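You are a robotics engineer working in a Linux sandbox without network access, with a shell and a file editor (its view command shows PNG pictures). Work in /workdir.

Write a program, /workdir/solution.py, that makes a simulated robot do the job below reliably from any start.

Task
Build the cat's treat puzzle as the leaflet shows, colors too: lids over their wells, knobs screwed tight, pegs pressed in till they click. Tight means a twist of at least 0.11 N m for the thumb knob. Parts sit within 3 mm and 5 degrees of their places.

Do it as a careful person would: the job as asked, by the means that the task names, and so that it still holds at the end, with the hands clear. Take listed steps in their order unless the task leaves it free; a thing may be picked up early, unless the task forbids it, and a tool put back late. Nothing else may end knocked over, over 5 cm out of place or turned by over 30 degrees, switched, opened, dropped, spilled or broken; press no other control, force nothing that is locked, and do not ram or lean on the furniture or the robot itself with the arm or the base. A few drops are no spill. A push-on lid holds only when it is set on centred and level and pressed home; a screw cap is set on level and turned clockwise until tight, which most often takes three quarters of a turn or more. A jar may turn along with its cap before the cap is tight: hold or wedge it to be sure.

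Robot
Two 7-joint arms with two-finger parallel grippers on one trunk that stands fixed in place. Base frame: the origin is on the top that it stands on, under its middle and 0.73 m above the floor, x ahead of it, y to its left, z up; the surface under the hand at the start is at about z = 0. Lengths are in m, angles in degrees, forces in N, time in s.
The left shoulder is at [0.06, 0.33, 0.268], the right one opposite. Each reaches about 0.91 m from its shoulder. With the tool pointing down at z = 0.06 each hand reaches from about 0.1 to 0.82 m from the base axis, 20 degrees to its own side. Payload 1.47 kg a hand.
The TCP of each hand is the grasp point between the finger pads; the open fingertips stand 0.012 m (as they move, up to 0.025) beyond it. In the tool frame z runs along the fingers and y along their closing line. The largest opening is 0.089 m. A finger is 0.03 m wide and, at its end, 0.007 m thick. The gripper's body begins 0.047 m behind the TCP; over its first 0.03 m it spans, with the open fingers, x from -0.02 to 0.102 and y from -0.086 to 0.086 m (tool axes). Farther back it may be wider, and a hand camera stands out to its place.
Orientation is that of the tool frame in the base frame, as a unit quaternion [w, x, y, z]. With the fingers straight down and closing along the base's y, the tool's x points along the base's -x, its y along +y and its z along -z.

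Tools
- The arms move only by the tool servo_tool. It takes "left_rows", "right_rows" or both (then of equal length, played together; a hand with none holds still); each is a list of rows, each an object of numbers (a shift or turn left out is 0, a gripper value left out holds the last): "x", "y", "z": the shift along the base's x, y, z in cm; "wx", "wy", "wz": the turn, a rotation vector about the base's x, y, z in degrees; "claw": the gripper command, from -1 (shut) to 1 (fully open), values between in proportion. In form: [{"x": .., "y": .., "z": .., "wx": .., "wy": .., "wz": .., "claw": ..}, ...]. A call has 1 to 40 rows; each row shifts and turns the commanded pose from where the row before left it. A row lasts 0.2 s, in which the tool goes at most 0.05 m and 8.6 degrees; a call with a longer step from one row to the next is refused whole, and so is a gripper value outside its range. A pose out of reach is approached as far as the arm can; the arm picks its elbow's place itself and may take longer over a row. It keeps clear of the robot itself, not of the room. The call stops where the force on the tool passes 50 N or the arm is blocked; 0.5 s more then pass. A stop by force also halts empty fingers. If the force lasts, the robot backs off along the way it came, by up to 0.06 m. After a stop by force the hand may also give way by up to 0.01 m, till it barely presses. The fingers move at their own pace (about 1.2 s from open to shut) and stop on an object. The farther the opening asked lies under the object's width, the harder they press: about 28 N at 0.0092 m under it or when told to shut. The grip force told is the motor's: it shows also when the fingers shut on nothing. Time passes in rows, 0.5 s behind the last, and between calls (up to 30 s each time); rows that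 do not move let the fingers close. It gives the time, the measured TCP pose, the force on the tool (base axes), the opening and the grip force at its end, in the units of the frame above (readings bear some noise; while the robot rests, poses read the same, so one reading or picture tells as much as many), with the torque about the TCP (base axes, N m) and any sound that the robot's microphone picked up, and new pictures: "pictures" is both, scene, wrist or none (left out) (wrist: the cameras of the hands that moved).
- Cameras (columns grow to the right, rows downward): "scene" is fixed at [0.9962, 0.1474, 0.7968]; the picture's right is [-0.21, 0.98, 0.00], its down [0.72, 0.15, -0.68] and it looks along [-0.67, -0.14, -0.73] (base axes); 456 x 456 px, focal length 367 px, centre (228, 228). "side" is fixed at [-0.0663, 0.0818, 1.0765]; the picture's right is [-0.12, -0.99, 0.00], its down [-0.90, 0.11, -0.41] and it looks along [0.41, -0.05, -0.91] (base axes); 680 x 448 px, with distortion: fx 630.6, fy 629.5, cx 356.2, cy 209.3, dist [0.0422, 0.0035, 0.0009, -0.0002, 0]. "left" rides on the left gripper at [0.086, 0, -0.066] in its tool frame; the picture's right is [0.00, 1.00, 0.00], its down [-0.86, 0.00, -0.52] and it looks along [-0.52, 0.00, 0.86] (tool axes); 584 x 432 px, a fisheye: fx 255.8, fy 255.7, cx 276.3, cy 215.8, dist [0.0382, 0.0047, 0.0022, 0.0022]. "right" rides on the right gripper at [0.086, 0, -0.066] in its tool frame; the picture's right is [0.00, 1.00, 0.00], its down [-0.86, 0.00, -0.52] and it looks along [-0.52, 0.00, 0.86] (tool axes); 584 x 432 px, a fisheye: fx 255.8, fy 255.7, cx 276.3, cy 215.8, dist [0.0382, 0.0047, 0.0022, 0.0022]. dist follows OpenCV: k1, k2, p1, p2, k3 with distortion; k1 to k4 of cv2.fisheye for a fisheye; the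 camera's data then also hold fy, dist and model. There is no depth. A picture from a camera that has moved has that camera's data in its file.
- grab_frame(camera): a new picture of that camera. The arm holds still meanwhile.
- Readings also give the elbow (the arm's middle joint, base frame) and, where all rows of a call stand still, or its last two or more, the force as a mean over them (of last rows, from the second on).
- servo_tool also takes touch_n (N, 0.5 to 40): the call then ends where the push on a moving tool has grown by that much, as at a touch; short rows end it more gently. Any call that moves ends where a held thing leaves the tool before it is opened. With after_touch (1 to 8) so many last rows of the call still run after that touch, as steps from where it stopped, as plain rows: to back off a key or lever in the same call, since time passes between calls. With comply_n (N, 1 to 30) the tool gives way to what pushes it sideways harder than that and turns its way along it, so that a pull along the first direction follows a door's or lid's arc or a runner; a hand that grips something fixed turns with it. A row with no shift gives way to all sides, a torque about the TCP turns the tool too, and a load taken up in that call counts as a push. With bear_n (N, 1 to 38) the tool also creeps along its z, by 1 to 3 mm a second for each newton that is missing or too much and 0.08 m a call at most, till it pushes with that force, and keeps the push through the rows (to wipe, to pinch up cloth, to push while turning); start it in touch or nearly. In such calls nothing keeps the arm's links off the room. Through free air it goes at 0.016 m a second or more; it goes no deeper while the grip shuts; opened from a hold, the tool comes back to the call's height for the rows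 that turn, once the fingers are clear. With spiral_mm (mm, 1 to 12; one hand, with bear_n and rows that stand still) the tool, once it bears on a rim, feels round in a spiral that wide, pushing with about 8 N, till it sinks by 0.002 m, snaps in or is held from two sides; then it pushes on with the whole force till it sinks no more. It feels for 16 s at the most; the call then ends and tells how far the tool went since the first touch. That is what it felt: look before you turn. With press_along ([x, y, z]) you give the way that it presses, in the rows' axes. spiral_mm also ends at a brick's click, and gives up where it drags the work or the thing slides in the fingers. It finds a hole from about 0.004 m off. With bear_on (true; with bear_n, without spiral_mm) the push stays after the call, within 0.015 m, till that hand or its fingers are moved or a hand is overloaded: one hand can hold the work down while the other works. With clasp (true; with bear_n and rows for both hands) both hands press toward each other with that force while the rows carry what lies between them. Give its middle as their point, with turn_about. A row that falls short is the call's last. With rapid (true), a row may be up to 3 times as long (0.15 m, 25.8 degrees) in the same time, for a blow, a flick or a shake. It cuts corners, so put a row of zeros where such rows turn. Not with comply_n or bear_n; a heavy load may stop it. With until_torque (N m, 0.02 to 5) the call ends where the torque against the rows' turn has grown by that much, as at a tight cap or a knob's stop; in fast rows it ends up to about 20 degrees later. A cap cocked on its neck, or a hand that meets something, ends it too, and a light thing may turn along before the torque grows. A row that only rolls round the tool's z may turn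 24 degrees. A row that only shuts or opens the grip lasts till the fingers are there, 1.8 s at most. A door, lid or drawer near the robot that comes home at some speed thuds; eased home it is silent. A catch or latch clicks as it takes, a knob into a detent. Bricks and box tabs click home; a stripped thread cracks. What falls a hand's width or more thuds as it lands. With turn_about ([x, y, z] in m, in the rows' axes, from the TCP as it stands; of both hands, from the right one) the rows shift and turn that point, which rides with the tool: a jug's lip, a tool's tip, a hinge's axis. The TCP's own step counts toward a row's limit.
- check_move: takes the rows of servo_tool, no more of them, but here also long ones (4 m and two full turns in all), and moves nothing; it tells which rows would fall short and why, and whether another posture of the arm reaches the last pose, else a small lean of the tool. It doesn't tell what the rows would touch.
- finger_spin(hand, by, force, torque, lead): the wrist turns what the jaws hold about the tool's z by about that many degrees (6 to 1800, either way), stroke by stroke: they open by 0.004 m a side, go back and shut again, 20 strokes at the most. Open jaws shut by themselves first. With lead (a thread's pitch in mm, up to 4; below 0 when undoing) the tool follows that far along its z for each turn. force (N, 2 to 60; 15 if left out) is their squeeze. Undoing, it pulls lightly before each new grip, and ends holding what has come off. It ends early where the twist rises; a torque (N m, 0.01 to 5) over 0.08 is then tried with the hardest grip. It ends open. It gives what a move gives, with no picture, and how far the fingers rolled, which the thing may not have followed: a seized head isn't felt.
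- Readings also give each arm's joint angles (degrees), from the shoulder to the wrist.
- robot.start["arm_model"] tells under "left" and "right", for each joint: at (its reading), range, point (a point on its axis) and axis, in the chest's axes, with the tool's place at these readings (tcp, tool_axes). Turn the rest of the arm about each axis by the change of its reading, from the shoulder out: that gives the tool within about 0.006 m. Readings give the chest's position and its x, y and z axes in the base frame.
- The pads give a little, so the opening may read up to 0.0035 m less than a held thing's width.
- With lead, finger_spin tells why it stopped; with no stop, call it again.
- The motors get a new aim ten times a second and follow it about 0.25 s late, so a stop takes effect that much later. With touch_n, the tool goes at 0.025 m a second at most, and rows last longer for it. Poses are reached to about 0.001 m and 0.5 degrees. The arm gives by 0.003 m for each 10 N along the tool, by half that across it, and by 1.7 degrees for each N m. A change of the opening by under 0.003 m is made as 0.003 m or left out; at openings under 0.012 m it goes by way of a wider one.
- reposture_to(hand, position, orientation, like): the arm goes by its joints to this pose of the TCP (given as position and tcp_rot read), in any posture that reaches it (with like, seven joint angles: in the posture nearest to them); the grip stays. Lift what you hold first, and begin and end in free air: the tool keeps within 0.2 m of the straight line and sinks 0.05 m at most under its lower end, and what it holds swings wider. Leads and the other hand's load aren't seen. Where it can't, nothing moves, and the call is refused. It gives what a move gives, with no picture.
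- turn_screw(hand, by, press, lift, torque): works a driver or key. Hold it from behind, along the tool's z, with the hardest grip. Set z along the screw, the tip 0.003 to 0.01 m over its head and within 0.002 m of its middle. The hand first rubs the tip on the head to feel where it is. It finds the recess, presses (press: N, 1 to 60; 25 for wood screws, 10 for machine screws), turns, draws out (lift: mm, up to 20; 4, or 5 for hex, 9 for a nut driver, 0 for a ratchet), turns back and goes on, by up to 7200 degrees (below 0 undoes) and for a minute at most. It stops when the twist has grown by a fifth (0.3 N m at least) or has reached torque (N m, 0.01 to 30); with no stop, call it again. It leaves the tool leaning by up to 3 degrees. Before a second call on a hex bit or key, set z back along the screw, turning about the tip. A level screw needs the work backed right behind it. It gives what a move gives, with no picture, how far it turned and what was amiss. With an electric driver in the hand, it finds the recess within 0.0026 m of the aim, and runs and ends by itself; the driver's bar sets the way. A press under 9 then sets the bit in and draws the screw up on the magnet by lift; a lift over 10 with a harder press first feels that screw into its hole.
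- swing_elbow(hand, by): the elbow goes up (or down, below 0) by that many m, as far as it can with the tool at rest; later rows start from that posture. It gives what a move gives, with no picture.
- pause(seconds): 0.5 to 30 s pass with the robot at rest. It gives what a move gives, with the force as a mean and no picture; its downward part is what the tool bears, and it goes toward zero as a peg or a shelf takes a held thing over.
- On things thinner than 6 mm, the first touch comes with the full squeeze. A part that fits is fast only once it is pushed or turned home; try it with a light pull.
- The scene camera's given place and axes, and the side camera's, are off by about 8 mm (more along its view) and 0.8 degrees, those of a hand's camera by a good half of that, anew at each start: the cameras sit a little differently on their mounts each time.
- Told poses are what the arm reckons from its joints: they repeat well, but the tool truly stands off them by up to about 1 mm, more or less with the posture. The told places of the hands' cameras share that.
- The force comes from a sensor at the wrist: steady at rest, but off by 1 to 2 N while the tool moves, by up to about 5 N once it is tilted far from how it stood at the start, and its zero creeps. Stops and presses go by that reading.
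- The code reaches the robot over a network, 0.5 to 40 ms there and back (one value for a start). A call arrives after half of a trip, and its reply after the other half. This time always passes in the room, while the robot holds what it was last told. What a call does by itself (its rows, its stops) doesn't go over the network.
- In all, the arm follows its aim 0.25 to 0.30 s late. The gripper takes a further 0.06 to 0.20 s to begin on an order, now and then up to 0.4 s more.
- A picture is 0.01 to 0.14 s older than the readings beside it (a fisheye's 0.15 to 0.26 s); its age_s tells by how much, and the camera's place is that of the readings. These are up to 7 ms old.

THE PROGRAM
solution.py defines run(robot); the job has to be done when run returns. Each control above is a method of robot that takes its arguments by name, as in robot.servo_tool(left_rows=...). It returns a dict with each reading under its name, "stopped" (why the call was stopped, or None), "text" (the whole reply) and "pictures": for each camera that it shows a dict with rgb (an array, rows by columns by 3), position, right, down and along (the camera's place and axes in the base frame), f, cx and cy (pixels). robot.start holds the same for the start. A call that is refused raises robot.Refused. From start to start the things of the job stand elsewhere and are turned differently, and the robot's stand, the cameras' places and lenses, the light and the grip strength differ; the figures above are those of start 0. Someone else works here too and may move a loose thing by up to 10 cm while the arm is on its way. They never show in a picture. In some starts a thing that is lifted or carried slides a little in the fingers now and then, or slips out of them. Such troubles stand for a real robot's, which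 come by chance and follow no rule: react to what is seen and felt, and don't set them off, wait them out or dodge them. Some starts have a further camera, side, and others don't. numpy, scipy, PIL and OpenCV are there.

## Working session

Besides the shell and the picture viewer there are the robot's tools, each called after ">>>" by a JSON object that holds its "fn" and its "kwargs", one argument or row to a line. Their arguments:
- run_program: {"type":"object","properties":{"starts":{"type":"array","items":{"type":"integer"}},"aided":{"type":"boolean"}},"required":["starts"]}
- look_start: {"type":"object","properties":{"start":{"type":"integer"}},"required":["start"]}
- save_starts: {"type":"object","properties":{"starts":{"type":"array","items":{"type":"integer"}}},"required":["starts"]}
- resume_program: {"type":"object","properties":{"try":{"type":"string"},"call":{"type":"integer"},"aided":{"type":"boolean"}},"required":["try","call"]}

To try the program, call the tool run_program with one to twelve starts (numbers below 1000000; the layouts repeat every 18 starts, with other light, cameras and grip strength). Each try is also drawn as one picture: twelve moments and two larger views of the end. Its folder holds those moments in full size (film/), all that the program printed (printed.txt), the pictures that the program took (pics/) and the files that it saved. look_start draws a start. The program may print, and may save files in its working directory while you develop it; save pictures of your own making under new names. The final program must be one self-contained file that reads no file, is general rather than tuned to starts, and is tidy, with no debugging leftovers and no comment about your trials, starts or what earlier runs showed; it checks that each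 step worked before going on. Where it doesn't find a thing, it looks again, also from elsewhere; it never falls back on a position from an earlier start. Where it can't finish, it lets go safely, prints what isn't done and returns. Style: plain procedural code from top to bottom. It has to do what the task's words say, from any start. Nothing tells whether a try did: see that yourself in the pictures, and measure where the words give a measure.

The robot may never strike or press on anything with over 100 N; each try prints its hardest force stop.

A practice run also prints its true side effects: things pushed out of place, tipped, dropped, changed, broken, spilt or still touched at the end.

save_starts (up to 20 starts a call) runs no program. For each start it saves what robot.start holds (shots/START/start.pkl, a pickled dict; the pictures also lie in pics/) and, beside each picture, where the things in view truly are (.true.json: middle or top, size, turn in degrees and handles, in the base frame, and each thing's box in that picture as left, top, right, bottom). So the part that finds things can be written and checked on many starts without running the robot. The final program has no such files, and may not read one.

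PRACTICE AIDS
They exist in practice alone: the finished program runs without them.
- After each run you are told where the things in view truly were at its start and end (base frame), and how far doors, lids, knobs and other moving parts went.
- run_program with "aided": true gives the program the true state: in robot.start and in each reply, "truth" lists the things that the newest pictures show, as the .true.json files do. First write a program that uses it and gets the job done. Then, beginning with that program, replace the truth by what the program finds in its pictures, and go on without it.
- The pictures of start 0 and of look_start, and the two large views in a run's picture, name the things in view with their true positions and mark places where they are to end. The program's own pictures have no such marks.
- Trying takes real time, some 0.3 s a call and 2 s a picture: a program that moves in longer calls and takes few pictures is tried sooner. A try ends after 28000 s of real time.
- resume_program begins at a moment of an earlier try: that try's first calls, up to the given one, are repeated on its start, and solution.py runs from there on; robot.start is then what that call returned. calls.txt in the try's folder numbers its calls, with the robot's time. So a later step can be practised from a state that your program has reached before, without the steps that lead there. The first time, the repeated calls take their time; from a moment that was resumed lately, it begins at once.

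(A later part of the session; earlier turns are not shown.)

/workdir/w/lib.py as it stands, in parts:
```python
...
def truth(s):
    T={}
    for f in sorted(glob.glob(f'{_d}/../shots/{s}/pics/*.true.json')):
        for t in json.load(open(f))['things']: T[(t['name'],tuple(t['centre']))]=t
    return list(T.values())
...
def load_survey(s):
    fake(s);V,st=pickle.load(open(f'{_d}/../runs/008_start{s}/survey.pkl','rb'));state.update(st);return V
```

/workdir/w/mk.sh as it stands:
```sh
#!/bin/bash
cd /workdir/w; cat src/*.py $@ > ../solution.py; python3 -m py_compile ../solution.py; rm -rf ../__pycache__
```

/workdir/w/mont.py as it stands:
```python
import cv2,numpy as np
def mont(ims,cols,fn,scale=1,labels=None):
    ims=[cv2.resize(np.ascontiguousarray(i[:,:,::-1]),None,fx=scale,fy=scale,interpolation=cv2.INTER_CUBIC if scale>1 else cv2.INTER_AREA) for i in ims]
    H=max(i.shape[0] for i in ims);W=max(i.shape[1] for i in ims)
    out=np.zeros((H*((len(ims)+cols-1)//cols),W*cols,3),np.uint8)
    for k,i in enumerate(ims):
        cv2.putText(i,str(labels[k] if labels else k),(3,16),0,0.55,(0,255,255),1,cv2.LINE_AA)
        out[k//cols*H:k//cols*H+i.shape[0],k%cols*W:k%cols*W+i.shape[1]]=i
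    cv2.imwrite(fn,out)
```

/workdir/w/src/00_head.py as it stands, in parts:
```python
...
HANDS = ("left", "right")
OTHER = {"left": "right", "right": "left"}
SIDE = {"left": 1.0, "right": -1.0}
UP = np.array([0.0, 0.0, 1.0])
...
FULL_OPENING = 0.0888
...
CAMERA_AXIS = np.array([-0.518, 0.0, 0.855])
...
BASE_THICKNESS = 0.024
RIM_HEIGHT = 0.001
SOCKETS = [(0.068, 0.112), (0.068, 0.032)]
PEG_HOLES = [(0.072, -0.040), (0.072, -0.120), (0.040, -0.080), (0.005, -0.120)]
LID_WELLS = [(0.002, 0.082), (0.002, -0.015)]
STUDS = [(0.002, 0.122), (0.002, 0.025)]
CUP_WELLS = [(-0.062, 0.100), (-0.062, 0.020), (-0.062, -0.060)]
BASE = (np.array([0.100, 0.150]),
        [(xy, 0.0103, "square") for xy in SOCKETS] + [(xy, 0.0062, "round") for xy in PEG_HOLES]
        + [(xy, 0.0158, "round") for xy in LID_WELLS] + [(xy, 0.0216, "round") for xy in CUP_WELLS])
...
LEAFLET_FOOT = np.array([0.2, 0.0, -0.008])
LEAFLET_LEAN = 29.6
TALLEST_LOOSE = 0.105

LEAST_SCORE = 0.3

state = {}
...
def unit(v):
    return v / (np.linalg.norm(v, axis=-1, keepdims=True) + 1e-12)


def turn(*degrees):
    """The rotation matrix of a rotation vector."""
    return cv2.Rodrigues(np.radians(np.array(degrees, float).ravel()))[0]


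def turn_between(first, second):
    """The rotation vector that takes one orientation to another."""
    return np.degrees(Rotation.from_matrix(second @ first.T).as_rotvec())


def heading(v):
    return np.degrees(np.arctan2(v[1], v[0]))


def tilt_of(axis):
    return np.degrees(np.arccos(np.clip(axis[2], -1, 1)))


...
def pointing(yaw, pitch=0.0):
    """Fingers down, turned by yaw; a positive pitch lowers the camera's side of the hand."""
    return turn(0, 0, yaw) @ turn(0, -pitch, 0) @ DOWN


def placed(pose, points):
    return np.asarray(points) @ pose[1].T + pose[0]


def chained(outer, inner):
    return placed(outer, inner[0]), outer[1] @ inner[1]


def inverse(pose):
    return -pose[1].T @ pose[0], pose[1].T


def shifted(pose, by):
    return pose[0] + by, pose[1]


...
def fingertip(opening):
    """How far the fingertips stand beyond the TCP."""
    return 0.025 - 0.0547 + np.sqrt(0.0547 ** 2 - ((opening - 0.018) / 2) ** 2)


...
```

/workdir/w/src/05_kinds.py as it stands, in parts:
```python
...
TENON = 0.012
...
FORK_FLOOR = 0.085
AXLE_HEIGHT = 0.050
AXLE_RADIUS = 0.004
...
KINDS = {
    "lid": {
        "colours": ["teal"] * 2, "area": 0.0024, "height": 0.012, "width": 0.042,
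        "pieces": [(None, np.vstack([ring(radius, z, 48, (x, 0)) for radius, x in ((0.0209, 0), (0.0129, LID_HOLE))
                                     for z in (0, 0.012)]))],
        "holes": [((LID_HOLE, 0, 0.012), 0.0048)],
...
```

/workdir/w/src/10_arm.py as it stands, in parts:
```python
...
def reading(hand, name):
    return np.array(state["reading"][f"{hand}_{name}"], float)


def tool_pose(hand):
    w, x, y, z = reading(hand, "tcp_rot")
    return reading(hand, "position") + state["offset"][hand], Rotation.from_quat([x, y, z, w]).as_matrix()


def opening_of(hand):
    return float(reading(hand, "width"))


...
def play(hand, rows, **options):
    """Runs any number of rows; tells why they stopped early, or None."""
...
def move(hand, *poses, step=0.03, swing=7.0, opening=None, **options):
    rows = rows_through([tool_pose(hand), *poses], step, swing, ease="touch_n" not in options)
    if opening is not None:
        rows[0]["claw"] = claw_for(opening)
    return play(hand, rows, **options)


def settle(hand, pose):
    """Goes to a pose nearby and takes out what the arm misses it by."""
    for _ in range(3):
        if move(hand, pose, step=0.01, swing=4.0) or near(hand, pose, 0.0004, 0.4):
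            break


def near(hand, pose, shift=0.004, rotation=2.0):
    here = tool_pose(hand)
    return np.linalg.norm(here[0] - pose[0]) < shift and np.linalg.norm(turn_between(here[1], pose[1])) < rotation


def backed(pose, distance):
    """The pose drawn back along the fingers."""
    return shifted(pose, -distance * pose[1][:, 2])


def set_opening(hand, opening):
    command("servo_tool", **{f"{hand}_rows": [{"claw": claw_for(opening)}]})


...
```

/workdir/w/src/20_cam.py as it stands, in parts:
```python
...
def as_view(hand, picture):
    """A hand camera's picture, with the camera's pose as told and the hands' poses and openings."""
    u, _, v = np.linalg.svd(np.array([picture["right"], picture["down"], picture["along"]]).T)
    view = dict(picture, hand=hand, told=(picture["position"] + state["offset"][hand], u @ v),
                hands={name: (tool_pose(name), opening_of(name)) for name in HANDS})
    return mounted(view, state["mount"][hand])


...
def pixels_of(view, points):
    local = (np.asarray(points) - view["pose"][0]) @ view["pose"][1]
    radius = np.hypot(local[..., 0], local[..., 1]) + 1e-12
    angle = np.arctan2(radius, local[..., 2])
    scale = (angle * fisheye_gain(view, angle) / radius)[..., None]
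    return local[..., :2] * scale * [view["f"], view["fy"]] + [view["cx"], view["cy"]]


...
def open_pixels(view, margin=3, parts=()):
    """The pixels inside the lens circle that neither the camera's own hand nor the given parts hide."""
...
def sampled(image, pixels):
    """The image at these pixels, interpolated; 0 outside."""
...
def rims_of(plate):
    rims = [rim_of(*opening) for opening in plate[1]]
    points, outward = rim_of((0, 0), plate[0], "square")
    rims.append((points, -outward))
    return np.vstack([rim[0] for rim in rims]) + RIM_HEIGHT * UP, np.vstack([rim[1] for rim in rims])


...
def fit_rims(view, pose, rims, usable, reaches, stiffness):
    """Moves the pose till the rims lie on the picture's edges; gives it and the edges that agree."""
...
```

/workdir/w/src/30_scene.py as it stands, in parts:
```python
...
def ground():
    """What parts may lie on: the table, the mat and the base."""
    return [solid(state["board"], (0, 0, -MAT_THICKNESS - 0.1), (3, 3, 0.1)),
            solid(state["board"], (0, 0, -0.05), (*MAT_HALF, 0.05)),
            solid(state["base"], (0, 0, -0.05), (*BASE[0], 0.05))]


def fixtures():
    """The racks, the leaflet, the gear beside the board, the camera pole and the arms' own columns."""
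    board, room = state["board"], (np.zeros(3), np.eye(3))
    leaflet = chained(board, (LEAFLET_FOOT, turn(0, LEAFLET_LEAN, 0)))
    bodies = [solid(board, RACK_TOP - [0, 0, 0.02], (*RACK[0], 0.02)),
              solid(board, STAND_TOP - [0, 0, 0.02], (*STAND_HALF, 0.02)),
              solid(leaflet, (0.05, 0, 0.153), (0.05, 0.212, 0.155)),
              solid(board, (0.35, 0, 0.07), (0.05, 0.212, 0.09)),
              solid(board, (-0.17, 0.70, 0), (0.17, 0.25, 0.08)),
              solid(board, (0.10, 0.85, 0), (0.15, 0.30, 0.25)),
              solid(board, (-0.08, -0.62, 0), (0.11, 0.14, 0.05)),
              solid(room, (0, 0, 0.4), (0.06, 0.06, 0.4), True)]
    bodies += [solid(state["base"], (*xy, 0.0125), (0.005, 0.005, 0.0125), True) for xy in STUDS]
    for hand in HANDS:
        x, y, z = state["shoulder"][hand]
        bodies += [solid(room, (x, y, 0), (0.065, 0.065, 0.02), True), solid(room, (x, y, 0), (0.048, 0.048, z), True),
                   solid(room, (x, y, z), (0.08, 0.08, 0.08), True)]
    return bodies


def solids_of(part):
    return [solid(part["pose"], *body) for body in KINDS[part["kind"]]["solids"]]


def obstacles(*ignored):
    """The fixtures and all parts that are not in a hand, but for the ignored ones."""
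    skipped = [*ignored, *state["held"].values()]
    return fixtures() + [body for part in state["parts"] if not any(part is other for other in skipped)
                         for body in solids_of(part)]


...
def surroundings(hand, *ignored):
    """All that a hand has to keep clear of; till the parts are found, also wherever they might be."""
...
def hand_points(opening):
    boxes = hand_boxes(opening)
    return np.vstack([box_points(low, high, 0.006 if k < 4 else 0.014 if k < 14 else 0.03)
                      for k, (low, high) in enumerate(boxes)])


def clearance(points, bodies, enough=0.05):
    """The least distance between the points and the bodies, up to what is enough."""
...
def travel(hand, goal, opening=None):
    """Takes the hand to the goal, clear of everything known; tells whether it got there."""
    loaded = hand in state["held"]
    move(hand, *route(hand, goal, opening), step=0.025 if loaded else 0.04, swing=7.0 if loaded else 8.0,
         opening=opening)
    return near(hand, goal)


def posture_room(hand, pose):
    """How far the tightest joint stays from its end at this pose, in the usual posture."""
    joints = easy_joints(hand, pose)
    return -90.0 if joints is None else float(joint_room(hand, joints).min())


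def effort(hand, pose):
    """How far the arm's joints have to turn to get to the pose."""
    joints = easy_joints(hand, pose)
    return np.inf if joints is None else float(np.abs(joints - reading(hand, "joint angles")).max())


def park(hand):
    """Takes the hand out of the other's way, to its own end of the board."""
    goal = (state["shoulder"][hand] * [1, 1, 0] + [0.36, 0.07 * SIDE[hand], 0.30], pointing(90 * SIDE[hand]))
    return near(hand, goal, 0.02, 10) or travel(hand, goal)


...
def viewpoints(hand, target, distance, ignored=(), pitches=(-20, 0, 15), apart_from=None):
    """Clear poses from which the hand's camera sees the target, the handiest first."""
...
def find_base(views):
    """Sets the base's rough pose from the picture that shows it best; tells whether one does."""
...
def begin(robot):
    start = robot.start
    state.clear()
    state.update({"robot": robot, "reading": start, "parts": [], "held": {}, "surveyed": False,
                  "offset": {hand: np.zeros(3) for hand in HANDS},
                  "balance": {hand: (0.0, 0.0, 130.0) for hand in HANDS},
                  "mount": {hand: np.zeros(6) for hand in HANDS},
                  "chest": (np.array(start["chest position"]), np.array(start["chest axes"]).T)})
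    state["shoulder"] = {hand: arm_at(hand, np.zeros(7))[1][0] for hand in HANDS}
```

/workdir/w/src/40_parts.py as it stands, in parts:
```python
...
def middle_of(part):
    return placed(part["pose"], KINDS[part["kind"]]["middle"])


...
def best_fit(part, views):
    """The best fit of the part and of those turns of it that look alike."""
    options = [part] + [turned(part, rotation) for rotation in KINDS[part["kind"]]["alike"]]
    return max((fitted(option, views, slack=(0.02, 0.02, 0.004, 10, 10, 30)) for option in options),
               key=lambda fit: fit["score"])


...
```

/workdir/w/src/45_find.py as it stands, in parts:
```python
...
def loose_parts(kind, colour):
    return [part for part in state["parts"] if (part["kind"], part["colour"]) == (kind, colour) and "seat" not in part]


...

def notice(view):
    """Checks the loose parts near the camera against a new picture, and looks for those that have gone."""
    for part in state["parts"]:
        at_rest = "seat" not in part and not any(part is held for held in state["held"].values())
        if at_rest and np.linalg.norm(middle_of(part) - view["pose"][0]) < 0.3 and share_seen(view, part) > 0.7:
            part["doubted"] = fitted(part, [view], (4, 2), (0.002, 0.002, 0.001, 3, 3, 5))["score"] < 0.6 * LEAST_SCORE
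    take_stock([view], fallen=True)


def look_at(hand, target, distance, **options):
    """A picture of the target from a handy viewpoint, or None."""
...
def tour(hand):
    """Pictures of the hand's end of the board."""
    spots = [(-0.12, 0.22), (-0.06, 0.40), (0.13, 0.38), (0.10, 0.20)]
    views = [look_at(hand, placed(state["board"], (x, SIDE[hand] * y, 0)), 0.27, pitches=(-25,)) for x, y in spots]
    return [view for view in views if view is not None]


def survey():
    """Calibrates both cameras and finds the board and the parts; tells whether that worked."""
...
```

View /workdir/w/v.png

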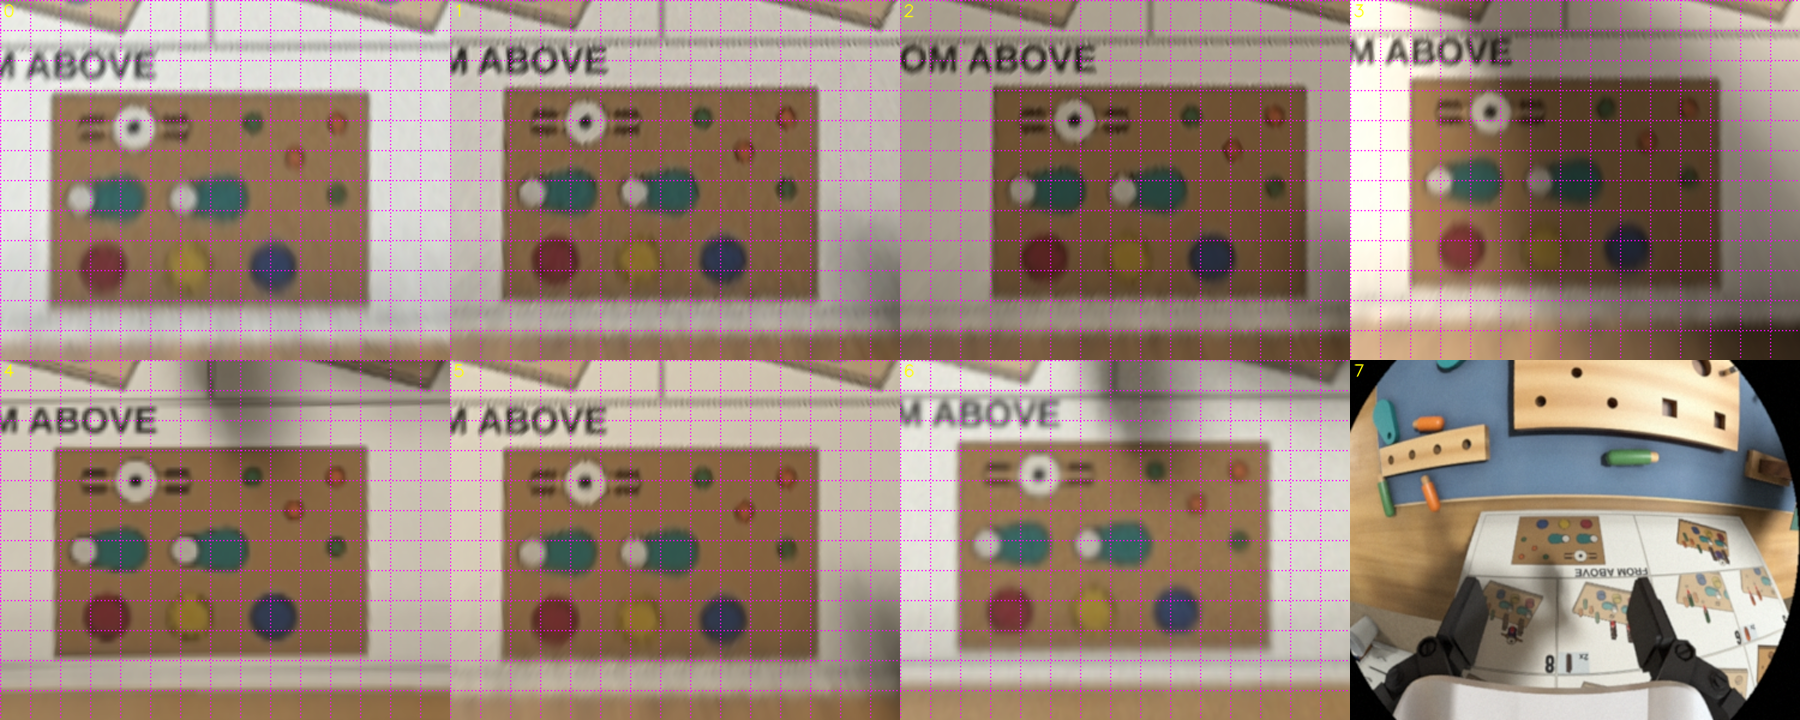

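```bash
cd /workdir/w; python3 - <<'E'
from lib import *
for s in range(18):
    T=truth(s);b=[t for t in T if t['name']=='puzzle base'][0]['centre'];l=[t for t in T if 'leaflet' in t['name']]
    print(s,(np.array(l[0]['centre'])-b).round(3),l[0]['yaw'],end=' | ')
E
cat > src/50_leaflet.py <<'E'
# ---------------------------------------------------------------- the leaflet

def plan_colours(view, leaflet):
    """Red and blue against green at each cup well and peg hole of the leaflet's plan, or None."""
    cell = 0.0005
    heights, sideways = np.meshgrid(np.arange(-0.02, 0.15, cell), np.arange(-0.22, 0.02, cell), indexing="ij")
    pixels = pixels_of(view, placed(leaflet, np.stack([0 * heights, sideways, heights], -1)))
    flat = np.log(cv2.GaussianBlur(sampled(view["rgb"], pixels), (0, 0), 1.5) + 5)
    half = np.round(BASE[0] * PLAN_SCALE / cell).astype(int)
    pattern = np.pad(np.ones(2 * half, np.float32), 8)
    matches = cv2.matchTemplate(np.abs(flat[..., 0] - flat[..., 2]).clip(0, 0.6), pattern, cv2.TM_CCOEFF_NORMED)
    if matches.max() < 0.6:
        return None
    middle = np.array(np.unravel_index(matches.argmax(), matches.shape)) + half + 8
    spots = np.round(middle + np.array(CUP_WELLS + PEG_HOLES) * PLAN_SCALE / cell).astype(int)
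    shades = flat[spots[:, 0], spots[:, 1]]
    return shades[:, [0, 2]] - shades[:, [1]]


def read_leaflet(hand):
    """The colour for each cup well and the kind for each peg hole, or None."""
    leaflet = chained(state["board"], (LEAFLET_FOOT, turn(0, LEAFLET_LEAN, 0)))
    poses = [pose for distance in (0.20, 0.24, 0.28)
             for pose in viewpoints(hand, placed(leaflet, PLAN_MIDDLE), distance, pitches=(0, 15))
             if pose[1] @ CAMERA_AXIS @ leaflet[1][:, 0] > 0.6]
    for pose in poses[:6]:
        colours = plan_colours(shoot(hand), leaflet) if travel(hand, pose) else None
        if colours is not None:
            cups, pegs = colours[:3], colours[3:, 0]
            order = np.argsort(pegs)
            blue, red, yellow = np.argmin(cups[:, 0]), np.argmax(cups[:, 0]), np.argmin(cups[:, 1])
            if len({blue, red, yellow}) == 3 and pegs[order[2]] - pegs[order[1]] > 0.2:
                return ([{blue: "blue", red: "red", yellow: "yellow"}[k] for k in range(3)],
                        ["tall peg" if k in order[:2] else "short peg" for k in range(4)])
    return None


def steps_for(cup_colours, peg_kinds):
    """The leaflet's steps: which part, its seat on the base, and how far over the seat it begins to engage."""
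    def step(kind, xy, z, engage, colour=None):
        return {"kind": kind, "colour": colour or KINDS[kind]["colours"][0], "engage": engage,
                "seat": (np.array([*xy, z]), turn(0, 0, 90))}

    axle_seat = FORK_FLOOR - SOCKET_DEPTH + AXLE_RADIUS - AXLE_HEIGHT
    return ([step("lid", xy, 0, STUD_HEIGHT) for xy in LID_WELLS]
            + [step("knob", xy, KINDS["lid"]["height"], STUD_HEIGHT - KINDS["lid"]["height"]) for xy in STUDS]
            + [step("cup", xy, -WELL_DEPTH, WELL_DEPTH, colour) for xy, colour in zip(CUP_WELLS, cup_colours)]
            + [step(kind, xy, -TENON, TENON) for kind in ("short peg", "tall peg")
               for xy, wanted in zip(PEG_HOLES, peg_kinds) if wanted == kind]
            + [step("post", xy, -SOCKET_DEPTH, SOCKET_DEPTH) for xy in SOCKETS]
            + [step("drum", np.mean(SOCKETS, axis=0), axle_seat, KINDS["post"]["height"] - FORK_FLOOR)])


E
cat > src/60_grasp.py <<'E'
# ---------------------------------------------------------------- choosing a grasp
# A grasp is the tool's pose in the part's frame. It serves to "build" the part in, to "pass" it to
# the other hand, or only to "move" it to where a better one is possible.

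def grasp_at(rotation, tip, width, use, cost):
    return {"pose": (tip - rotation[:, 2] * fingertip(width), rotation), "width": width, "use": use, "cost": cost}


def grasps_from_above(shape):
    for yaws, tip, width, cost in shape["holds"]:
        for yaw in yaws:
            for higher in (0.0, 0.002, 0.004):
                yield grasp_at(pointing(yaw), tip + higher * UP, width, "build", cost + 100 * higher)
            for pitch, aside in ((20, 0), (-20, 0), (35, 0), (-35, 0), (0, 0.011), (0, -0.011)):
                rotation = pointing(yaw, pitch)
                higher = 0.015 * abs(np.sin(np.radians(pitch)))
                yield grasp_at(rotation, tip + higher * UP + aside * rotation[:, 0], width, "move",
                               cost + 1.5 + abs(pitch) / 100)


def grasps_when_lying(shape, down):
    """Grasps across the part and from end to end; down is the vertical in the part's frame."""
    length, width = shape["height"], shape["width"]
    is_round = shape["solids"][0][2]
    yaw = heading(down) if is_round else 90 * np.round(heading(down) / 90)
    for roll, end in itertools.product((0, 15, -15, 30, -30) if is_round else (0,), (1, -1)):
        inward = turn(0, 0, yaw + roll)[:, 0]
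        across = np.array([-end * UP, np.cross(inward, -end * UP), inward]).T
        lengthwise = np.array([np.cross(end * UP, inward), end * UP, inward]).T
        for reach in (0.007, 0.005, 0.003):
            cost = abs(roll) / 60 + 80 * (0.007 - reach)
            for k, waist in enumerate(shape["waists"]):
                yield grasp_at(across, waist * UP + reach * inward, width, "pass", cost + 0.1 * k + 0.1 * (end < 0))
            for share, pitch in itertools.product((0.15, 0.4, 0.65, 0.9), (0, 20, -20)):
                tip = share * length * UP + (reach - 0.005 * bool(pitch)) * inward
                yield grasp_at(across @ turn(0, pitch, 0), tip, width, "move", cost + 1.5 + abs(share - 0.5))
            for aside in (0, 0.006, -0.006, 0.011, -0.011) if length < 0.07 else ():
                tip = length / 2 * UP + reach * inward + aside * lengthwise[:, 0]
                yield grasp_at(lengthwise, tip, length, "move", cost + 1.5 + 20 * abs(aside))


def grasps_of(part):
    shape, down = KINDS[part["kind"]], -part["pose"][1][2]
    return sorted(grasps_from_above(shape) if down[2] < -0.7 else grasps_when_lying(shape, down),
                  key=lambda grasp: grasp["cost"])


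def room_to_grasp(tool, width, gap, floors, bodies):
    """The least room that the hand has on its way in and while its fingers shut."""
    opened = placed(tool, hand_points(min(width + 2 * gap, FULL_OPENING)))
    shut = placed(tool, hand_points(width))
    room = min(clearance(shut, floors, 0.01) + FLOOR_CREDIT, clearance(shut, bodies, 0.01))
    for back in (0.0, 0.02, 0.04, STAND_OFF):
        if room > 0:
            points = opened - back * tool[1][:, 2]
            room = min(room, clearance(points, floors, 0.01) + FLOOR_CREDIT, clearance(points, bodies, 0.01))
    return room


def best_grasp(hand, part, step, near_to=None):
    """The best grasp that is clear and in reach, with its opening and its whole cost, or None."""
    floors, bodies = ground(), surroundings(hand, part)[3:]
    own = solids_of(part)
    best = None
    for grasp in grasps_of(part):
        if best is not None and grasp["cost"] > best["cost"]:
            break
        tool = chained(part["pose"], grasp["pose"])
        if tool[1][2, 2] > -0.7 or near_to is not None and np.trace(tool[1].T @ near_to[1]) < 2.7:
            continue
        for gap in (0.006, 0.003):
            opening = min(grasp["width"] + 2 * gap, FULL_OPENING)
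            room = room_to_grasp(tool, grasp["width"], gap, floors, bodies)
            if clearance(placed(tool, hand_points(opening)), own, 0.002) < 0.002:
                continue
            cost = grasp["cost"] + 200 * max(0.0, 0.006 - room) + 80 * (0.006 - gap)
            if room < LEAST_ROOM or best is not None and cost > best["cost"]:
                continue
            posture = min(posture_room(hand, tool), posture_room(hand, backed(tool, STAND_OFF)))
            cost += effort(hand, tool) / 600 + 0.03 * max(0.0, 15 - posture)
            if posture < 4 or best is not None and cost > best["cost"]:
                continue
            if grasp["use"] == "build" and len(KINDS[part["kind"]]["turns"]) < 3:
                if not seatings(hand, dict(part, grip=inverse(grasp["pose"])), step, opening):
                    continue
            best = dict(grasp, opening=opening, cost=cost, room=room)
    return best


def seatings(hand, part, step, opening):
    """The turns of the part in its seat at which the hand is clear and in reach, the best first."""
    bodies = surroundings(hand, part)[3:]
    options = []
    for yaw in KINDS[part["kind"]]["turns"]:
        seat = chained(step["seat"], (np.zeros(3), turn(0, 0, yaw)))
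        tool = chained(chained(state["base"], seat), inverse(part["grip"]))
        room = clearance(placed(tool, hand_points(min(opening, FULL_OPENING))), bodies, 0.012)
        posture = posture_room(hand, tool)
        if room > 0.003 and posture > 6:
            options.append((effort(hand, tool) / 300 + 100 * (0.012 - room) + 0.02 * max(0.0, 30 - posture), seat))
    return [seat for _, seat in sorted(options, key=lambda option: option[0])]


# ---------------------------------------------------------------- picking up and putting down

def follow(hand):
    """Keeps the held part's pose up with its hand's."""
    part = state["held"][hand]
    part["pose"] = chained(tool_pose(hand), part["grip"])
    return part


def holding(hand):
    """Whether the hand still holds its part. One that has slipped out counts as missing, last seen there."""
    if hand in state["held"] and opening_of(hand) < follow(hand)["width"] - 0.006:
        part = state["held"].pop(hand)
        state["last seen"] = middle_of(part)
        forget(part)
    return hand in state["held"]


def let_go(hand, gap=0.004):
    """Opens the fingers and draws the hand back."""
    part = follow(hand)
    del state["held"][hand]
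    set_opening(hand, part["width"] + 2 * gap)
    move(hand, backed(tool_pose(hand), STAND_OFF), step=0.015)


def close_on(hand, part, grasp):
    """Goes in along the fingers, by touch, and shuts them; tells whether the part is between them."""
    tool = chained(part["pose"], grasp["pose"])
    away = (tool[0] - tool_pose(hand)[0]) @ tool[1][:, 2]
    settle(hand, backed(tool, away))
    if move(hand, tool, step=0.005, touch_n=TOUCH):
        move(hand, backed(tool_pose(hand), 0.001))
    if near(hand, tool, 0.0045, 3):
        set_opening(hand, 0)
        if -0.005 < opening_of(hand) - grasp["width"] < 0.004:
            part.update(grip=chained(inverse(tool_pose(hand)), part["pose"]), width=grasp["width"])
            part["grip"][0][1] = inverse(grasp["pose"])[0][1]
            state["held"][hand] = part
            return True
        set_opening(hand, grasp["opening"])
    move(hand, backed(tool_pose(hand), STAND_OFF), step=0.015)
    return False


def confirmed(part, views):
    """Measures the part anew; if it is not there, it is doubted and looked for in the last picture."""
    fit = best_fit(part, views)
    there = min(fit["scores"]) > 0.7 * LEAST_SCORE and fit["score"] > LEAST_SCORE
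    if there:
        part["pose"] = fit["pose"]
    notice(views[-1], but=part)
    part["doubted"] = not there
    if not there:
        state["last seen"] = middle_of(part)
        take_stock(views[-1:], fallen=True)
    return there


def pick(hand, part, step, grasp):
    """Measures the part from two sides and takes it; gives the grasp that holds it, or None."""
    tool = backed(chained(part["pose"], grasp["pose"]), STAND_OFF)
    first = look_at(hand, middle_of(part), 0.15 + KINDS[part["kind"]]["height"] / 2, ignored=[part], apart_from=tool)
    if first is None or not confirmed(part, [first]):
        return None
    grasp = best_grasp(hand, part, step)
    if grasp is None:
        return None
    tool = backed(chained(part["pose"], grasp["pose"]), STAND_OFF)
    if not travel(hand, tool, grasp["opening"]) or not confirmed(part, [first, shoot(hand)]):
        return None
    grasp = best_grasp(hand, part, step, near_to=tool)
    if grasp is None:
        return None
    if abs(grasp["opening"] - opening_of(hand)) > 0.002:
        set_opening(hand, grasp["opening"])
    if not close_on(hand, part, grasp):
        return None
    move(hand, shifted(tool_pose(hand), 0.025 * UP), step=0.008)
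    return grasp if holding(hand) else None


def levelled(pose, kind):
    """The rotation nearest to the pose's at which the part stands or lies level."""
    axis = pose[1][:, 2]
    goal = np.sign(axis[2]) * UP if abs(axis[2]) > 0.7 else unit(axis * [1, 1, 0])
    return turn(np.degrees(np.arcsin(np.linalg.norm(np.cross(axis, goal)))) * unit(np.cross(axis, goal))) @ pose[1]


def free_places(hand):
    """Poses of the hand at which its part rests on a free stretch of the mat, the nearest first."""
    part = follow(hand)
    shape, rotation = KINDS[part["kind"]], levelled(part["pose"], part["kind"])
    points, bodies = hand_points(min(part["width"] + 0.008, FULL_OPENING)), surroundings(hand)[2:]
    places = []
    for x, y, yaw in itertools.product(np.arange(-0.10, 0.05, 0.02), np.arange(-0.34, 0.35, 0.02), (0, 45, -45, 90, -90)):
        lying = turn(0, 0, yaw) @ rotation
        spot = placed(state["board"], (x, y, 0))
        pose = (spot - lying @ shape["middle"] * [1, 1, 0] - UP * (shape["outline"] @ lying.T)[:, 2].min(), lying)
        free = clearance(placed(pose, shape["outline"]), bodies, 0.05)
        if free > 0.02:
            places.append((np.linalg.norm(spot - middle_of(part)) + abs(yaw) / 900 - 10 * free - 0.4 * x,
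                           chained(pose, inverse(part["grip"]))))
    for _, tool in sorted(places, key=lambda place: place[0]):
        if clearance(placed(tool, points), bodies, 0.01) >= 0.01 and posture_room(hand, tool) > 10:
            yield tool


def put_down(hand):
    """Sets the held part on a free stretch of the mat, by touch."""
    for tool in itertools.islice(free_places(hand), 3):
        arrived = travel(hand, shifted(tool, 0.015 * UP))
        if not holding(hand):
            return
        if arrived:
            break
    move(hand, shifted(tool_pose(hand), -0.2 * UP), step=0.004, touch_n=TOUCH)
    if holding(hand):
        let_go(hand)


# ---------------------------------------------------------------- from hand to hand

def measure_grip(hand, view):
    """Measures how the part sits between the fingers; tells whether the picture shows it clearly."""
    part, tool = follow(hand), view["hands"][hand][0]
    best = None
    for slide, swing in ((0, 0), (0.005, 0), (0, 15), (0, -15), (0.010, 0), (0.005, 30), (0.005, -30)):
        grip = chained((np.array([0, 0, slide]), turn(0, swing, 0)), part["grip"])
        fit = fitted(dict(part, pose=chained(tool, grip), twins=[part]), [view], (8, 4, 3, 2),
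                     (0.004, 0.0005, 0.002, 1.5, 10, 10), tool[1])
        best = fit if best is None or fit["score"] > best["score"] else best
        if best["score"] > 0.5:
            break
    if best["score"] > LEAST_SCORE:
        part.update(pose=best["pose"], grip=chained(inverse(tool), best["pose"]))
    return best["score"] > LEAST_SCORE


def taking_grasp(part):
    """The grasp from above, with the camera on the side away from the hand that holds the part."""
    yaws, tip, width, _ = KINDS[part["kind"]]["holds"][0]
    away = part["grip"][1][2]
    yaw = heading(-away) if len(yaws) > 4 else min(yaws, key=lambda yaw: -pointing(yaw)[:, 0] @ away)
    return dict(grasp_at(pointing(yaw), np.array(tip), width, "build", 0), opening=width + 0.014)


def meetings(giver, grasp):
    """Poses of the giving hand at which both hands meet in a V, low over the mat, the best first."""
    taker, part = OTHER[giver], follow(giver)
    holds = {giver: inverse(part["grip"]), taker: grasp["pose"]}
    first, second = (holds[hand][1][:, 2] for hand in (giver, taker))
    up, over = -unit(first + second), unit(first - second)
    bodies = ground() + obstacles()
    for z, y, x, yaw in itertools.product(np.arange(0.07, 0.21, 0.02), (0.30, 0.26, 0.34, 0.22), (0.02, -0.02, -0.06),
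                                          (0, 20, -20)):
        toward = turn(0, 0, yaw) @ state["board"][1][:, 1] * SIDE[taker]
        rotation = np.array([np.cross(toward, UP), toward, UP]).T @ np.array([np.cross(over, up), over, up])
        pose = (placed(state["board"], (x, SIDE[giver] * y, z)) - rotation @ KINDS[part["kind"]]["middle"], rotation)
        tools = [(hand, backed(chained(pose, holds[hand]), back)) for hand in HANDS for back in (0, STAND_OFF)]
        if (all(clearance(placed(tool, hand_points(grasp["opening"])), bodies, 0.015) >= 0.015 for _, tool in tools)
                and all(posture_room(hand, tool) > 10 for hand, tool in tools)):
            yield chained(pose, holds[giver])


def hand_over(giver):
    """Passes the held part to the other hand, head first; tells whether that one has it."""
    taker, part = OTHER[giver], state["held"][giver]
    grasp = taking_grasp(part)
    for tool in itertools.islice(meetings(giver, grasp), 3):
        arrived = travel(giver, tool)
        if not holding(giver):
            return False
        own = shoot(giver)
        if not (arrived and measure_grip(giver, own)):
            continue
        grasp = taking_grasp(part)
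        if travel(taker, backed(chained(part["pose"], grasp["pose"]), STAND_OFF), grasp["opening"]):
            fit = fitted(part, [shoot(taker)], slack=(0.003, 0.003, 0.003, 2, 2, 2))
            if holding(giver) and fit["score"] > LEAST_SCORE:
                grip = part["grip"]
                part["pose"] = fit["pose"]
                if close_on(taker, part, grasp):
                    del state["held"][giver]
                    set_opening(giver, part["width"] + 0.016)
                    move(giver, backed(tool_pose(giver), STAND_OFF), step=0.015)
                    park(giver)
                    return holding(taker)
                part["grip"] = grip
        park(taker)
    return False


E
cat > src/70_build.py <<'E'
# ---------------------------------------------------------------- building

def measure_base(view):
    """Measures the base's pose anew, and with it that of all that is built in; tells whether it was seen."""
    usable = open_pixels(view, parts=state["parts"])
    stiffness = np.array([30, 30, 1e3, 3e3, 3e3, 30])
    pose, edges = fit_rims(view, state["base"], rims_of(BASE), usable, (6, 4, 3, 2), stiffness)
    if len(edges[0]) < LEAST_EDGES:
        return False
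    state["base"] = pose
    for part in state["parts"]:
        if "seat" in part:
            part["pose"] = chained(pose, part["seat"])
    return True


def height_over(hand, goal):
    return tool_pose(hand)[0][2] - goal[0][2]


def line_up(hand, step):
    """Holds the part just over its seat, by the camera; gives the tool's pose for the part in its seat, or None."""
    part = follow(hand)
    for seat in seatings(hand, part, step, part["width"] + 0.008)[:2]:
        for _ in range(3):
            goal = chained(chained(state["base"], seat), inverse(part["grip"]))
            hover = shifted(goal, (step["engage"] + HOVER) * UP)
            arrived = near(hand, hover) or travel(hand, hover)
            if not holding(hand):
                return None
            view = shoot(hand)
            if not (arrived and measure_grip(hand, view) and measure_base(view)):
                break
            goal = chained(chained(state["base"], seat), inverse(part["grip"]))
            if near(hand, shifted(goal, (step["engage"] + HOVER) * UP), 0.005, 5):
                settle(hand, shifted(goal, (step["engage"] + 0.003) * UP))
                return goal
    return None


def lower_in(hand, goal, force):
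    """Lowers the part into its seat by touch, feeling round for the way in where it meets a rim."""
    move(hand, shifted(tool_pose(hand), -(height_over(hand, goal) + 0.004) * UP), step=0.003, touch_n=TOUCH)
    if height_over(hand, goal) > 0.002 and holding(hand):
        play(hand, [{}] * 5, bear_n=force, spiral_mm=4, press_along=[0, 0, -1])


def set_in(hand, step):
    part = state["held"][hand]
    goal = line_up(hand, step)
    if goal is None:
        return False
    lower_in(hand, goal, 30 if "peg" in part["kind"] else 10)
    if part["kind"] == "knob":
        command("finger_spin", hand=hand, by=1800, lead=1.25, torque=KNOB_TORQUE)
    let_go(hand)
    part["seat"] = step["seat"]
    view = shoot(hand)
    measure_base(view)
    fit = fitted(part, [view])
    return True


def search(kind, colour):
    """Looks for a missing part: round where a part was last seen, then all over the board."""
    for wide in (False, True):
        for hand in sorted(HANDS, key=lambda hand: -SIDE[hand] * state["last seen"][1])[:1 + wide]:
            park(OTHER[hand])
            views = tour(hand)
            take_stock(views, fallen=True)
            if any(not part.get("doubted") for part in loose_parts(kind, colour)):
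                return


def easiest(step):
    """The part for this step that is easiest to take, with the hand and the grasp for it, or None."""
    options = []
    for part in loose_parts(step["kind"], step["colour"]):
        if not part.get("doubted"):
            sideways = placed(inverse(state["board"]), middle_of(part))[1]
            for hand in sorted(HANDS, key=lambda hand: -SIDE[hand] * sideways):
                grasp = best_grasp(hand, part, step)
                if grasp is not None:
                    options.append((part, hand, grasp))
                    break
    return min(options, key=lambda option: option[2]["cost"], default=None)


def build(step):
    """Finds, takes and sets in the part for one step; tells whether it is in."""
    for _ in range(ATTEMPTS):
        choice = easiest(step)
        if choice is None:
            search(step["kind"], step["colour"])
            continue
        part, hand, grasp = choice
        park(OTHER[hand])
        grasp = pick(hand, part, step, grasp)
        if grasp is None:
            continue
        if grasp["use"] == "pass" and hand_over(hand):
            hand = OTHER[hand]
            grasp["use"] = "build"
        if grasp["use"] == "build" and set_in(hand, step):
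            return True
        if holding(hand):
            put_down(hand)
    return False


def run(robot):
    begin(robot)
    if not (find_base([as_view(hand, robot.start["pictures"][hand]) for hand in HANDS]) and survey()):
        print("Nothing is done: the puzzle base was not found.")
        return
    plan = read_leaflet("right")
    for step in steps_for(*plan):
        if not build(step):
            print("Not done:", step["kind"])
    for hand in HANDS:
        park(hand)
E
python3 - <<'E'
s=open('/workdir/w/src/00_head.py').read()
s=s.replace("RIM_HEIGHT = 0.001\n","RIM_HEIGHT = 0.001\nSTUD_HEIGHT = 0.025\nWELL_DEPTH = 0.018\nSOCKET_DEPTH = 0.018\n")
s=s.replace("LEAST_SCORE = 0.3\n","""PLAN_MIDDLE = np.array([0.0, -0.10, 0.045])
PLAN_SCALE = 0.348

LEAST_SCORE = 0.3
LEAST_EDGES = 40
LEAST_ROOM = 0.0015
FLOOR_CREDIT = 0.004
STAND_OFF = 0.06
HOVER = 0.012
TOUCH = 4
KNOB_TORQUE = 0.16
ATTEMPTS = 6
""").replace("TALLEST_LOOSE = 0.105\n\nPLAN","TALLEST_LOOSE = 0.105\nPLAN")
open('/workdir/w/src/00_head.py','w').write(s)
s=open('/workdir/w/src/45_find.py').read()
s=s.replace("def notice(view):","def notice(view, but=None):").replace('''at_rest = "seat" not in part and not any(part is held for held in state["held"].values())''','''at_rest = "seat" not in part and not any(part is other for other in (but, *state["held"].values()))''')
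open('/workdir/w/src/45_find.py','w').write(s)
s=open('/workdir/w/src/30_scene.py').read()
s=s.replace('"surveyed": False,','"surveyed": False,\n                  "last seen": np.zeros(3),').replace("(0.05, 0.212, 0.155)","(0.05, 0.225, 0.155)")
open('/workdir/w/src/30_scene.py','w').write(s)
E
cat > dev_log.py <<'E'

# ---- development logging
import pickle,time,traceback
np.set_printoptions(precision=4,suppress=True,linewidth=200)
LOG=open('log.txt','w');DEPTH=[0];NCALL=[0];VIEWS=[]
def L(*a):
    LOG.write(f"{NCALL[0]:4d} {state['reading']['time']:6.1f} "+'  '*DEPTH[0]+' '.join(str(x) for x in a)+'\n');LOG.flush()
def brief(x):
    if isinstance(x,dict):
        if 'rgb' in x: return f"view{x.get('n')}"
        if 'use' in x: return f"<{x['use']} w{x['width']} c{x['cost']:.2f} room{x.get('room',0)*1000:.1f} op{x.get('opening',0):.3f}>"
        if 'engage' in x: return f"<step {x['kind']} {x['colour']} {x['seat'][0]}>"
        if 'kind' in x: return f"<{x['colour']} {x['kind']} {middle_of(x)} tilt{tilt_of(x['pose'][1][:,2]):.1f} yaw{heading(x['pose'][1][:,0]):.1f}>"
    if isinstance(x,tuple) and len(x)==2 and getattr(x[1],'shape',0)==(3,3): return f"[{x[0]} tilt{180-tilt_of(x[1][:,2]):.1f} yaw{heading(-x[1][:,0]):.1f}]"
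    if isinstance(x,(list,tuple)): return '('+','.join(brief(y) for y in x)+')'
    return str(x)
def logged(name,after=None):
    f=globals()[name]
    def g(*a,**k):
        t=time.process_time();L('>',name,brief(a));DEPTH[0]+=1
        try: r=f(*a,**k)
        finally: DEPTH[0]-=1
        L('<',name,brief(r),f'cpu{time.process_time()-t:.1f}',after(*a) if after else '');return r
    globals()[name]=g
def brieflog(name,after):
    f=globals()[name]
    def g(*a,**k):
        r=f(*a,**k);s=after(r,*a,**k)
        if s: L(name,s)
        return r
    globals()[name]=g
_command=command
def command(name,**a):
    r=_command(name,**a);NCALL[0]+=1
    h=a.get('hand') or ('left' if 'left_rows' in a else 'right')
    extra=[l for l in r['text'].split('\n') if not l.startswith(('left_','right_','time','chest'))]
    o={k:v for k,v in a.items() if 'rows' not in k}
    if name not in('grab_frame','pause','check_move') and (o or r['stopped'] or len(extra)>1 or any('claw' in x and len(x)==1 for x in a.get(h+'_rows',[]))):
        L('*',name,h,o,tool_pose(h)[0],'F',reading(h,'contact_force'),'w',opening_of(h),' / '.join(extra)[:420].replace('the force on the tool changed by as much as was asked; the commanded pose now lies on the row\'s line, as far along as the tool got','TOUCH'))
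    return r
_shoot=shoot
def shoot(hand):
    v=_shoot(hand);v['n']=len(VIEWS);VIEWS.append(0)
    d={k:x for k,x in v.items() if k!='rgb'};d['rgb']=cv2.imencode('.png',v['rgb'])[1]
    pickle.dump((d,{k:x for k,x in state.items() if k not in('robot','reading')}),open(f"view{v['n']}.pkl",'wb'));L('shoot',hand,v['n']);return v
def gripinfo(h,*a):
    p=state['held'].get(h)
    if p is None: return ''
    return f"grip {p['grip'][0]*1000} axis {p['grip'][1][:,2]} x {p['grip'][1][:,0]}"
for n in('build','pick','hand_over','put_down','set_in','line_up','lower_in','search','read_leaflet','survey'): logged(n)
logged('close_on',gripinfo)
brieflog('measure_grip',lambda r,h,v:f"{r} {gripinfo(h)}")
brieflog('measure_base',lambda r,v:f"{r} {state['base'][0]} {turn_between(np.eye(3),state['base'][1]).round(2)}")
brieflog('best_grasp',lambda r,h,p,*a,**k:f"{h} {brief(p)} {brief(r)} "+(brief(chained(p['pose'],r['pose'])) if r else ''))
brieflog('confirmed',lambda r,p,v:f"{r} {brief(p)}")
brieflog('travel',lambda r,h,g,*a:'' if r else f"SHORT {h} {brief(g)} {brief(tool_pose(h))} {reading(h,'joint angles')}")
_fitted=fitted
def fitted(part,views,*a,**k):
    r=_fitted(part,views,*a,**k);c=sys._getframe(1).f_code.co_name
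    if c in('measure_grip','hand_over','set_in','seated') or c=='<genexpr>' and sys._getframe(3).f_code.co_name=='confirmed':
        L('fit',c,np.round(r['scores'],2),'moved',((middle_of(r)-middle_of(part))*1000).round(1),turn_between(part['pose'][1],r['pose'][1]).round(1))
    return r
import sys
_forget=forget
def forget(p): L('FORGET',brief(p));_forget(p)
_take_stock=take_stock
def take_stock(views,fallen=False):
    before=list(state['parts']);_take_stock(views,fallen)
    for p in state['parts']:
        if not any(p is q for q in before): L('FOUND',brief(p),round(p['score'],2))
        if p.get('doubted'): L('DOUBTED',brief(p))
_run=run
def run(robot):
    try: _run(robot)
    except Exception: L(traceback.format_exc());print(traceback.format_exc())
E
./mk.sh dev_log.py; cat > t15.py <<'E'
from lib import *
for s in (1,2,3,4,6,12,17):
    load_survey(s);v=pickle.load(open(f'../runs/008_start{s}/leaflet.pkl','rb'))
    P=chained(state['board'],(LEAFLET_FOOT,turn(0,LEAFLET_LEAN,0)))
    print(plan_colours(v,P).T.round(2).tolist())
V=load_survey(12);take_stock(V);state['surveyed']=True
for step in steps_for(['red','yellow','blue'],['tall peg','short peg','short peg','tall peg']):
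    t=time.time();c=easiest(step);print(step['kind'],c and (middle_of(c[0]),c[1],{k:v for k,v in c[2].items() if k!='pose'}),round(time.time()-t,1))
    if c: forget(c[0])
E
python3 t15.py
```

```text
0 [0.292 0.    0.1  ] -90.0 | 1 [0.292 0.    0.1  ] -90.0 | [[0.699999988079071, 0.18000000715255737, -0.18000000715255737, -0.18000000715255737, 0.47999998927116394, 0.46000000834465027, -0.09000000357627869], [0.029999999329447746, -0.7400000095367432, 0.3400000035762787, -0.3100000023841858, -0.3700000047683716, -0.3499999940395355, -0.3199999928474426]]
[[0.7699999809265137, 0.2199999988079071, -0.1599999964237213, -0.20000000298023224, 0.5199999809265137, 0.5400000214576721, -0.12999999523162842], [0.019999999552965164, -0.8199999928474426, 0.3199999928474426, -0.3700000047683716, -0.4099999964237213, -0.4099999964237213, -0.33000001311302185]]
[[0.8100000023841858, 0.25, -0.15000000596046448, -0.1599999964237213, 0.5600000023841858, 0.5600000023841858, -0.07000000029802322], [-0.05999999865889549, -0.8899999856948853, 0.27000001072883606, -0.4099999964237213, -0.4699999988079071, -0.4399999976158142, -0.4399999976158142]]
[[0.7599999904632568, 0.23999999463558197, -0.12999999523162842, -0.11999999731779099, 0.5400000214576721, 0.5400000214576721, -0.019999999552965164], [-0.029999999329447746, -0.8399999737739563, 0.28999999165534973, -0.41999998688697815, -0.47999998927116394, -0.4699999988079071, -0.4300000071525574]]
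[[0.7900000214576721, 0.23000000417232513, -0.1599999964237213, -0.20999999344348907, 0.5699999928474426, 0.5600000023841858, -0.17000000178813934], [-0.029999999329447746, -0.8799999952316284, 0.2800000011920929, -0.3799999952316284, -0.4399999976158142, -0.4399999976158142, -0.3700000047683716]]
[[0.7799999713897705, 0.23999999463558197, -0.15000000596046448, -0.15000000596046448, 0.5600000023841858, 0.5299999713897705, -0.07999999821186066], [-0.05000000074505806, -0.8500000238418579, 0.27000001072883606, -0.4000000059604645, -0.4399999976158142, -0.44999998807907104, -0.4399999976158142]]
[[0.7400000095367432, 0.1899999976158142, -0.18000000715255737, -0.18000000715255737, 0.5099999904632568, 0.5099999904632568, -0.12999999523162842], [0.019999999552965164, -0.8100000023841858, 0.3199999928474426, -0.3499999940395355, -0.4099999964237213, -0.4099999964237213, -0.36000001430511475]]
lid (array([ 0.3595, -0.364 ,  0.0121]), 'right', {'width': 0.042, 'use': 'move', 'cost': 1.6226984481198992, 'opening': 0.054000000000000006, 'room': np.float64(0.007930060174613101)}) 0.9
lid (array([ 0.3231, -0.2194,  0.0148]), 'right', {'width': 0.042, 'use': 'build', 'cost': np.float64(0.46846335179696436), 'opening': 0.054000000000000006, 'room': np.float64(0.0057074629318667365)}) 0.2
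knob (array([ 0.2527, -0.156 ,  0.0198]), 'right', {'width': 0.028, 'use': 'build', 'cost': 0.2692568639723697, 'opening': 0.04, 'room': np.float64(0.008106069989673493)}) 2.9
knob (array([ 0.2663, -0.2963,  0.0195]), 'right', {'width': 0.028, 'use': 'move', 'cost': 1.8089071990618795, 'opening': 0.04, 'room': np.float64(0.009101260615419129)}) 2.3
cup (array([0.188 , 0.2565, 0.0271]), 'left', {'width': 0.042, 'use': 'move', 'cost': 1.927652946770994, 'opening': 0.054000000000000006, 'room': 0.01}) 1.9
cup (array([0.3125, 0.4665, 0.0257]), 'left', {'width': 0.042, 'use': 'build', 'cost': np.float64(0.9595676445532024), 'opening': 0.054000000000000006, 'room': np.float64(0.0026801427045114457)}) 0.1
cup (array([0.2125, 0.4198, 0.0288]), 'left', {'width': 0.042, 'use': 'move', 'cost': 1.890530941822548, 'opening': 0.054000000000000006, 'room': 0.01}) 2.2
short peg (array([ 0.4185, -0.1802,  0.0179]), 'right', {'width': 0.018, 'use': 'pass', 'cost': np.float64(0.1436804189512913), 'opening': 0.03, 'room': np.float64(0.005727848744005507)}) 0.1
short peg (array([ 0.3875, -0.2379,  0.0179]), 'right', {'width': 0.018, 'use': 'pass', 'cost': np.float64(0.3021758927380467), 'opening': 0.03, 'room': np.float64(0.0053546469632869235)}) 0.1
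tall peg (array([ 0.5397, -0.273 ,  0.0168]), 'right', {'width': 0.018, 'use': 'pass', 'cost': 0.2619522525359871, 'opening': 0.03, 'room': np.float64(0.006484201129146296)}) 1.0
tall peg (array([ 0.5232, -0.1412,  0.0172]), 'right', {'width': 0.018, 'use': 'move', 'cost': np.float64(2.0250139027462604), 'opening': 0.03, 'room': np.float64(0.004873852492636398)}) 0.8
post (array([0.4771, 0.3508, 0.0583]), 'left', {'width': 0.02, 'use': 'build', 'cost': 0.09630292407852799, 'opening': 0.032, 'room': 0.01}) 0.1
post (array([0.4763, 0.2811, 0.0587]), 'left', {'width': 0.02, 'use': 'build', 'cost': 0.11261112225337129, 'opening': 0.032, 'room': 0.01}) 0.0
drum (array([0.5237, 0.4331, 0.0445]), 'left', {'width': 0.042, 'use': 'build', 'cost': 0.08625656474833586, 'opening': 0.054000000000000006, 'room': 0.01}) 0.0Traceback (most recent call last):
  File "<stdin>", line 4, in <module>
IndexError: list index out of range
```

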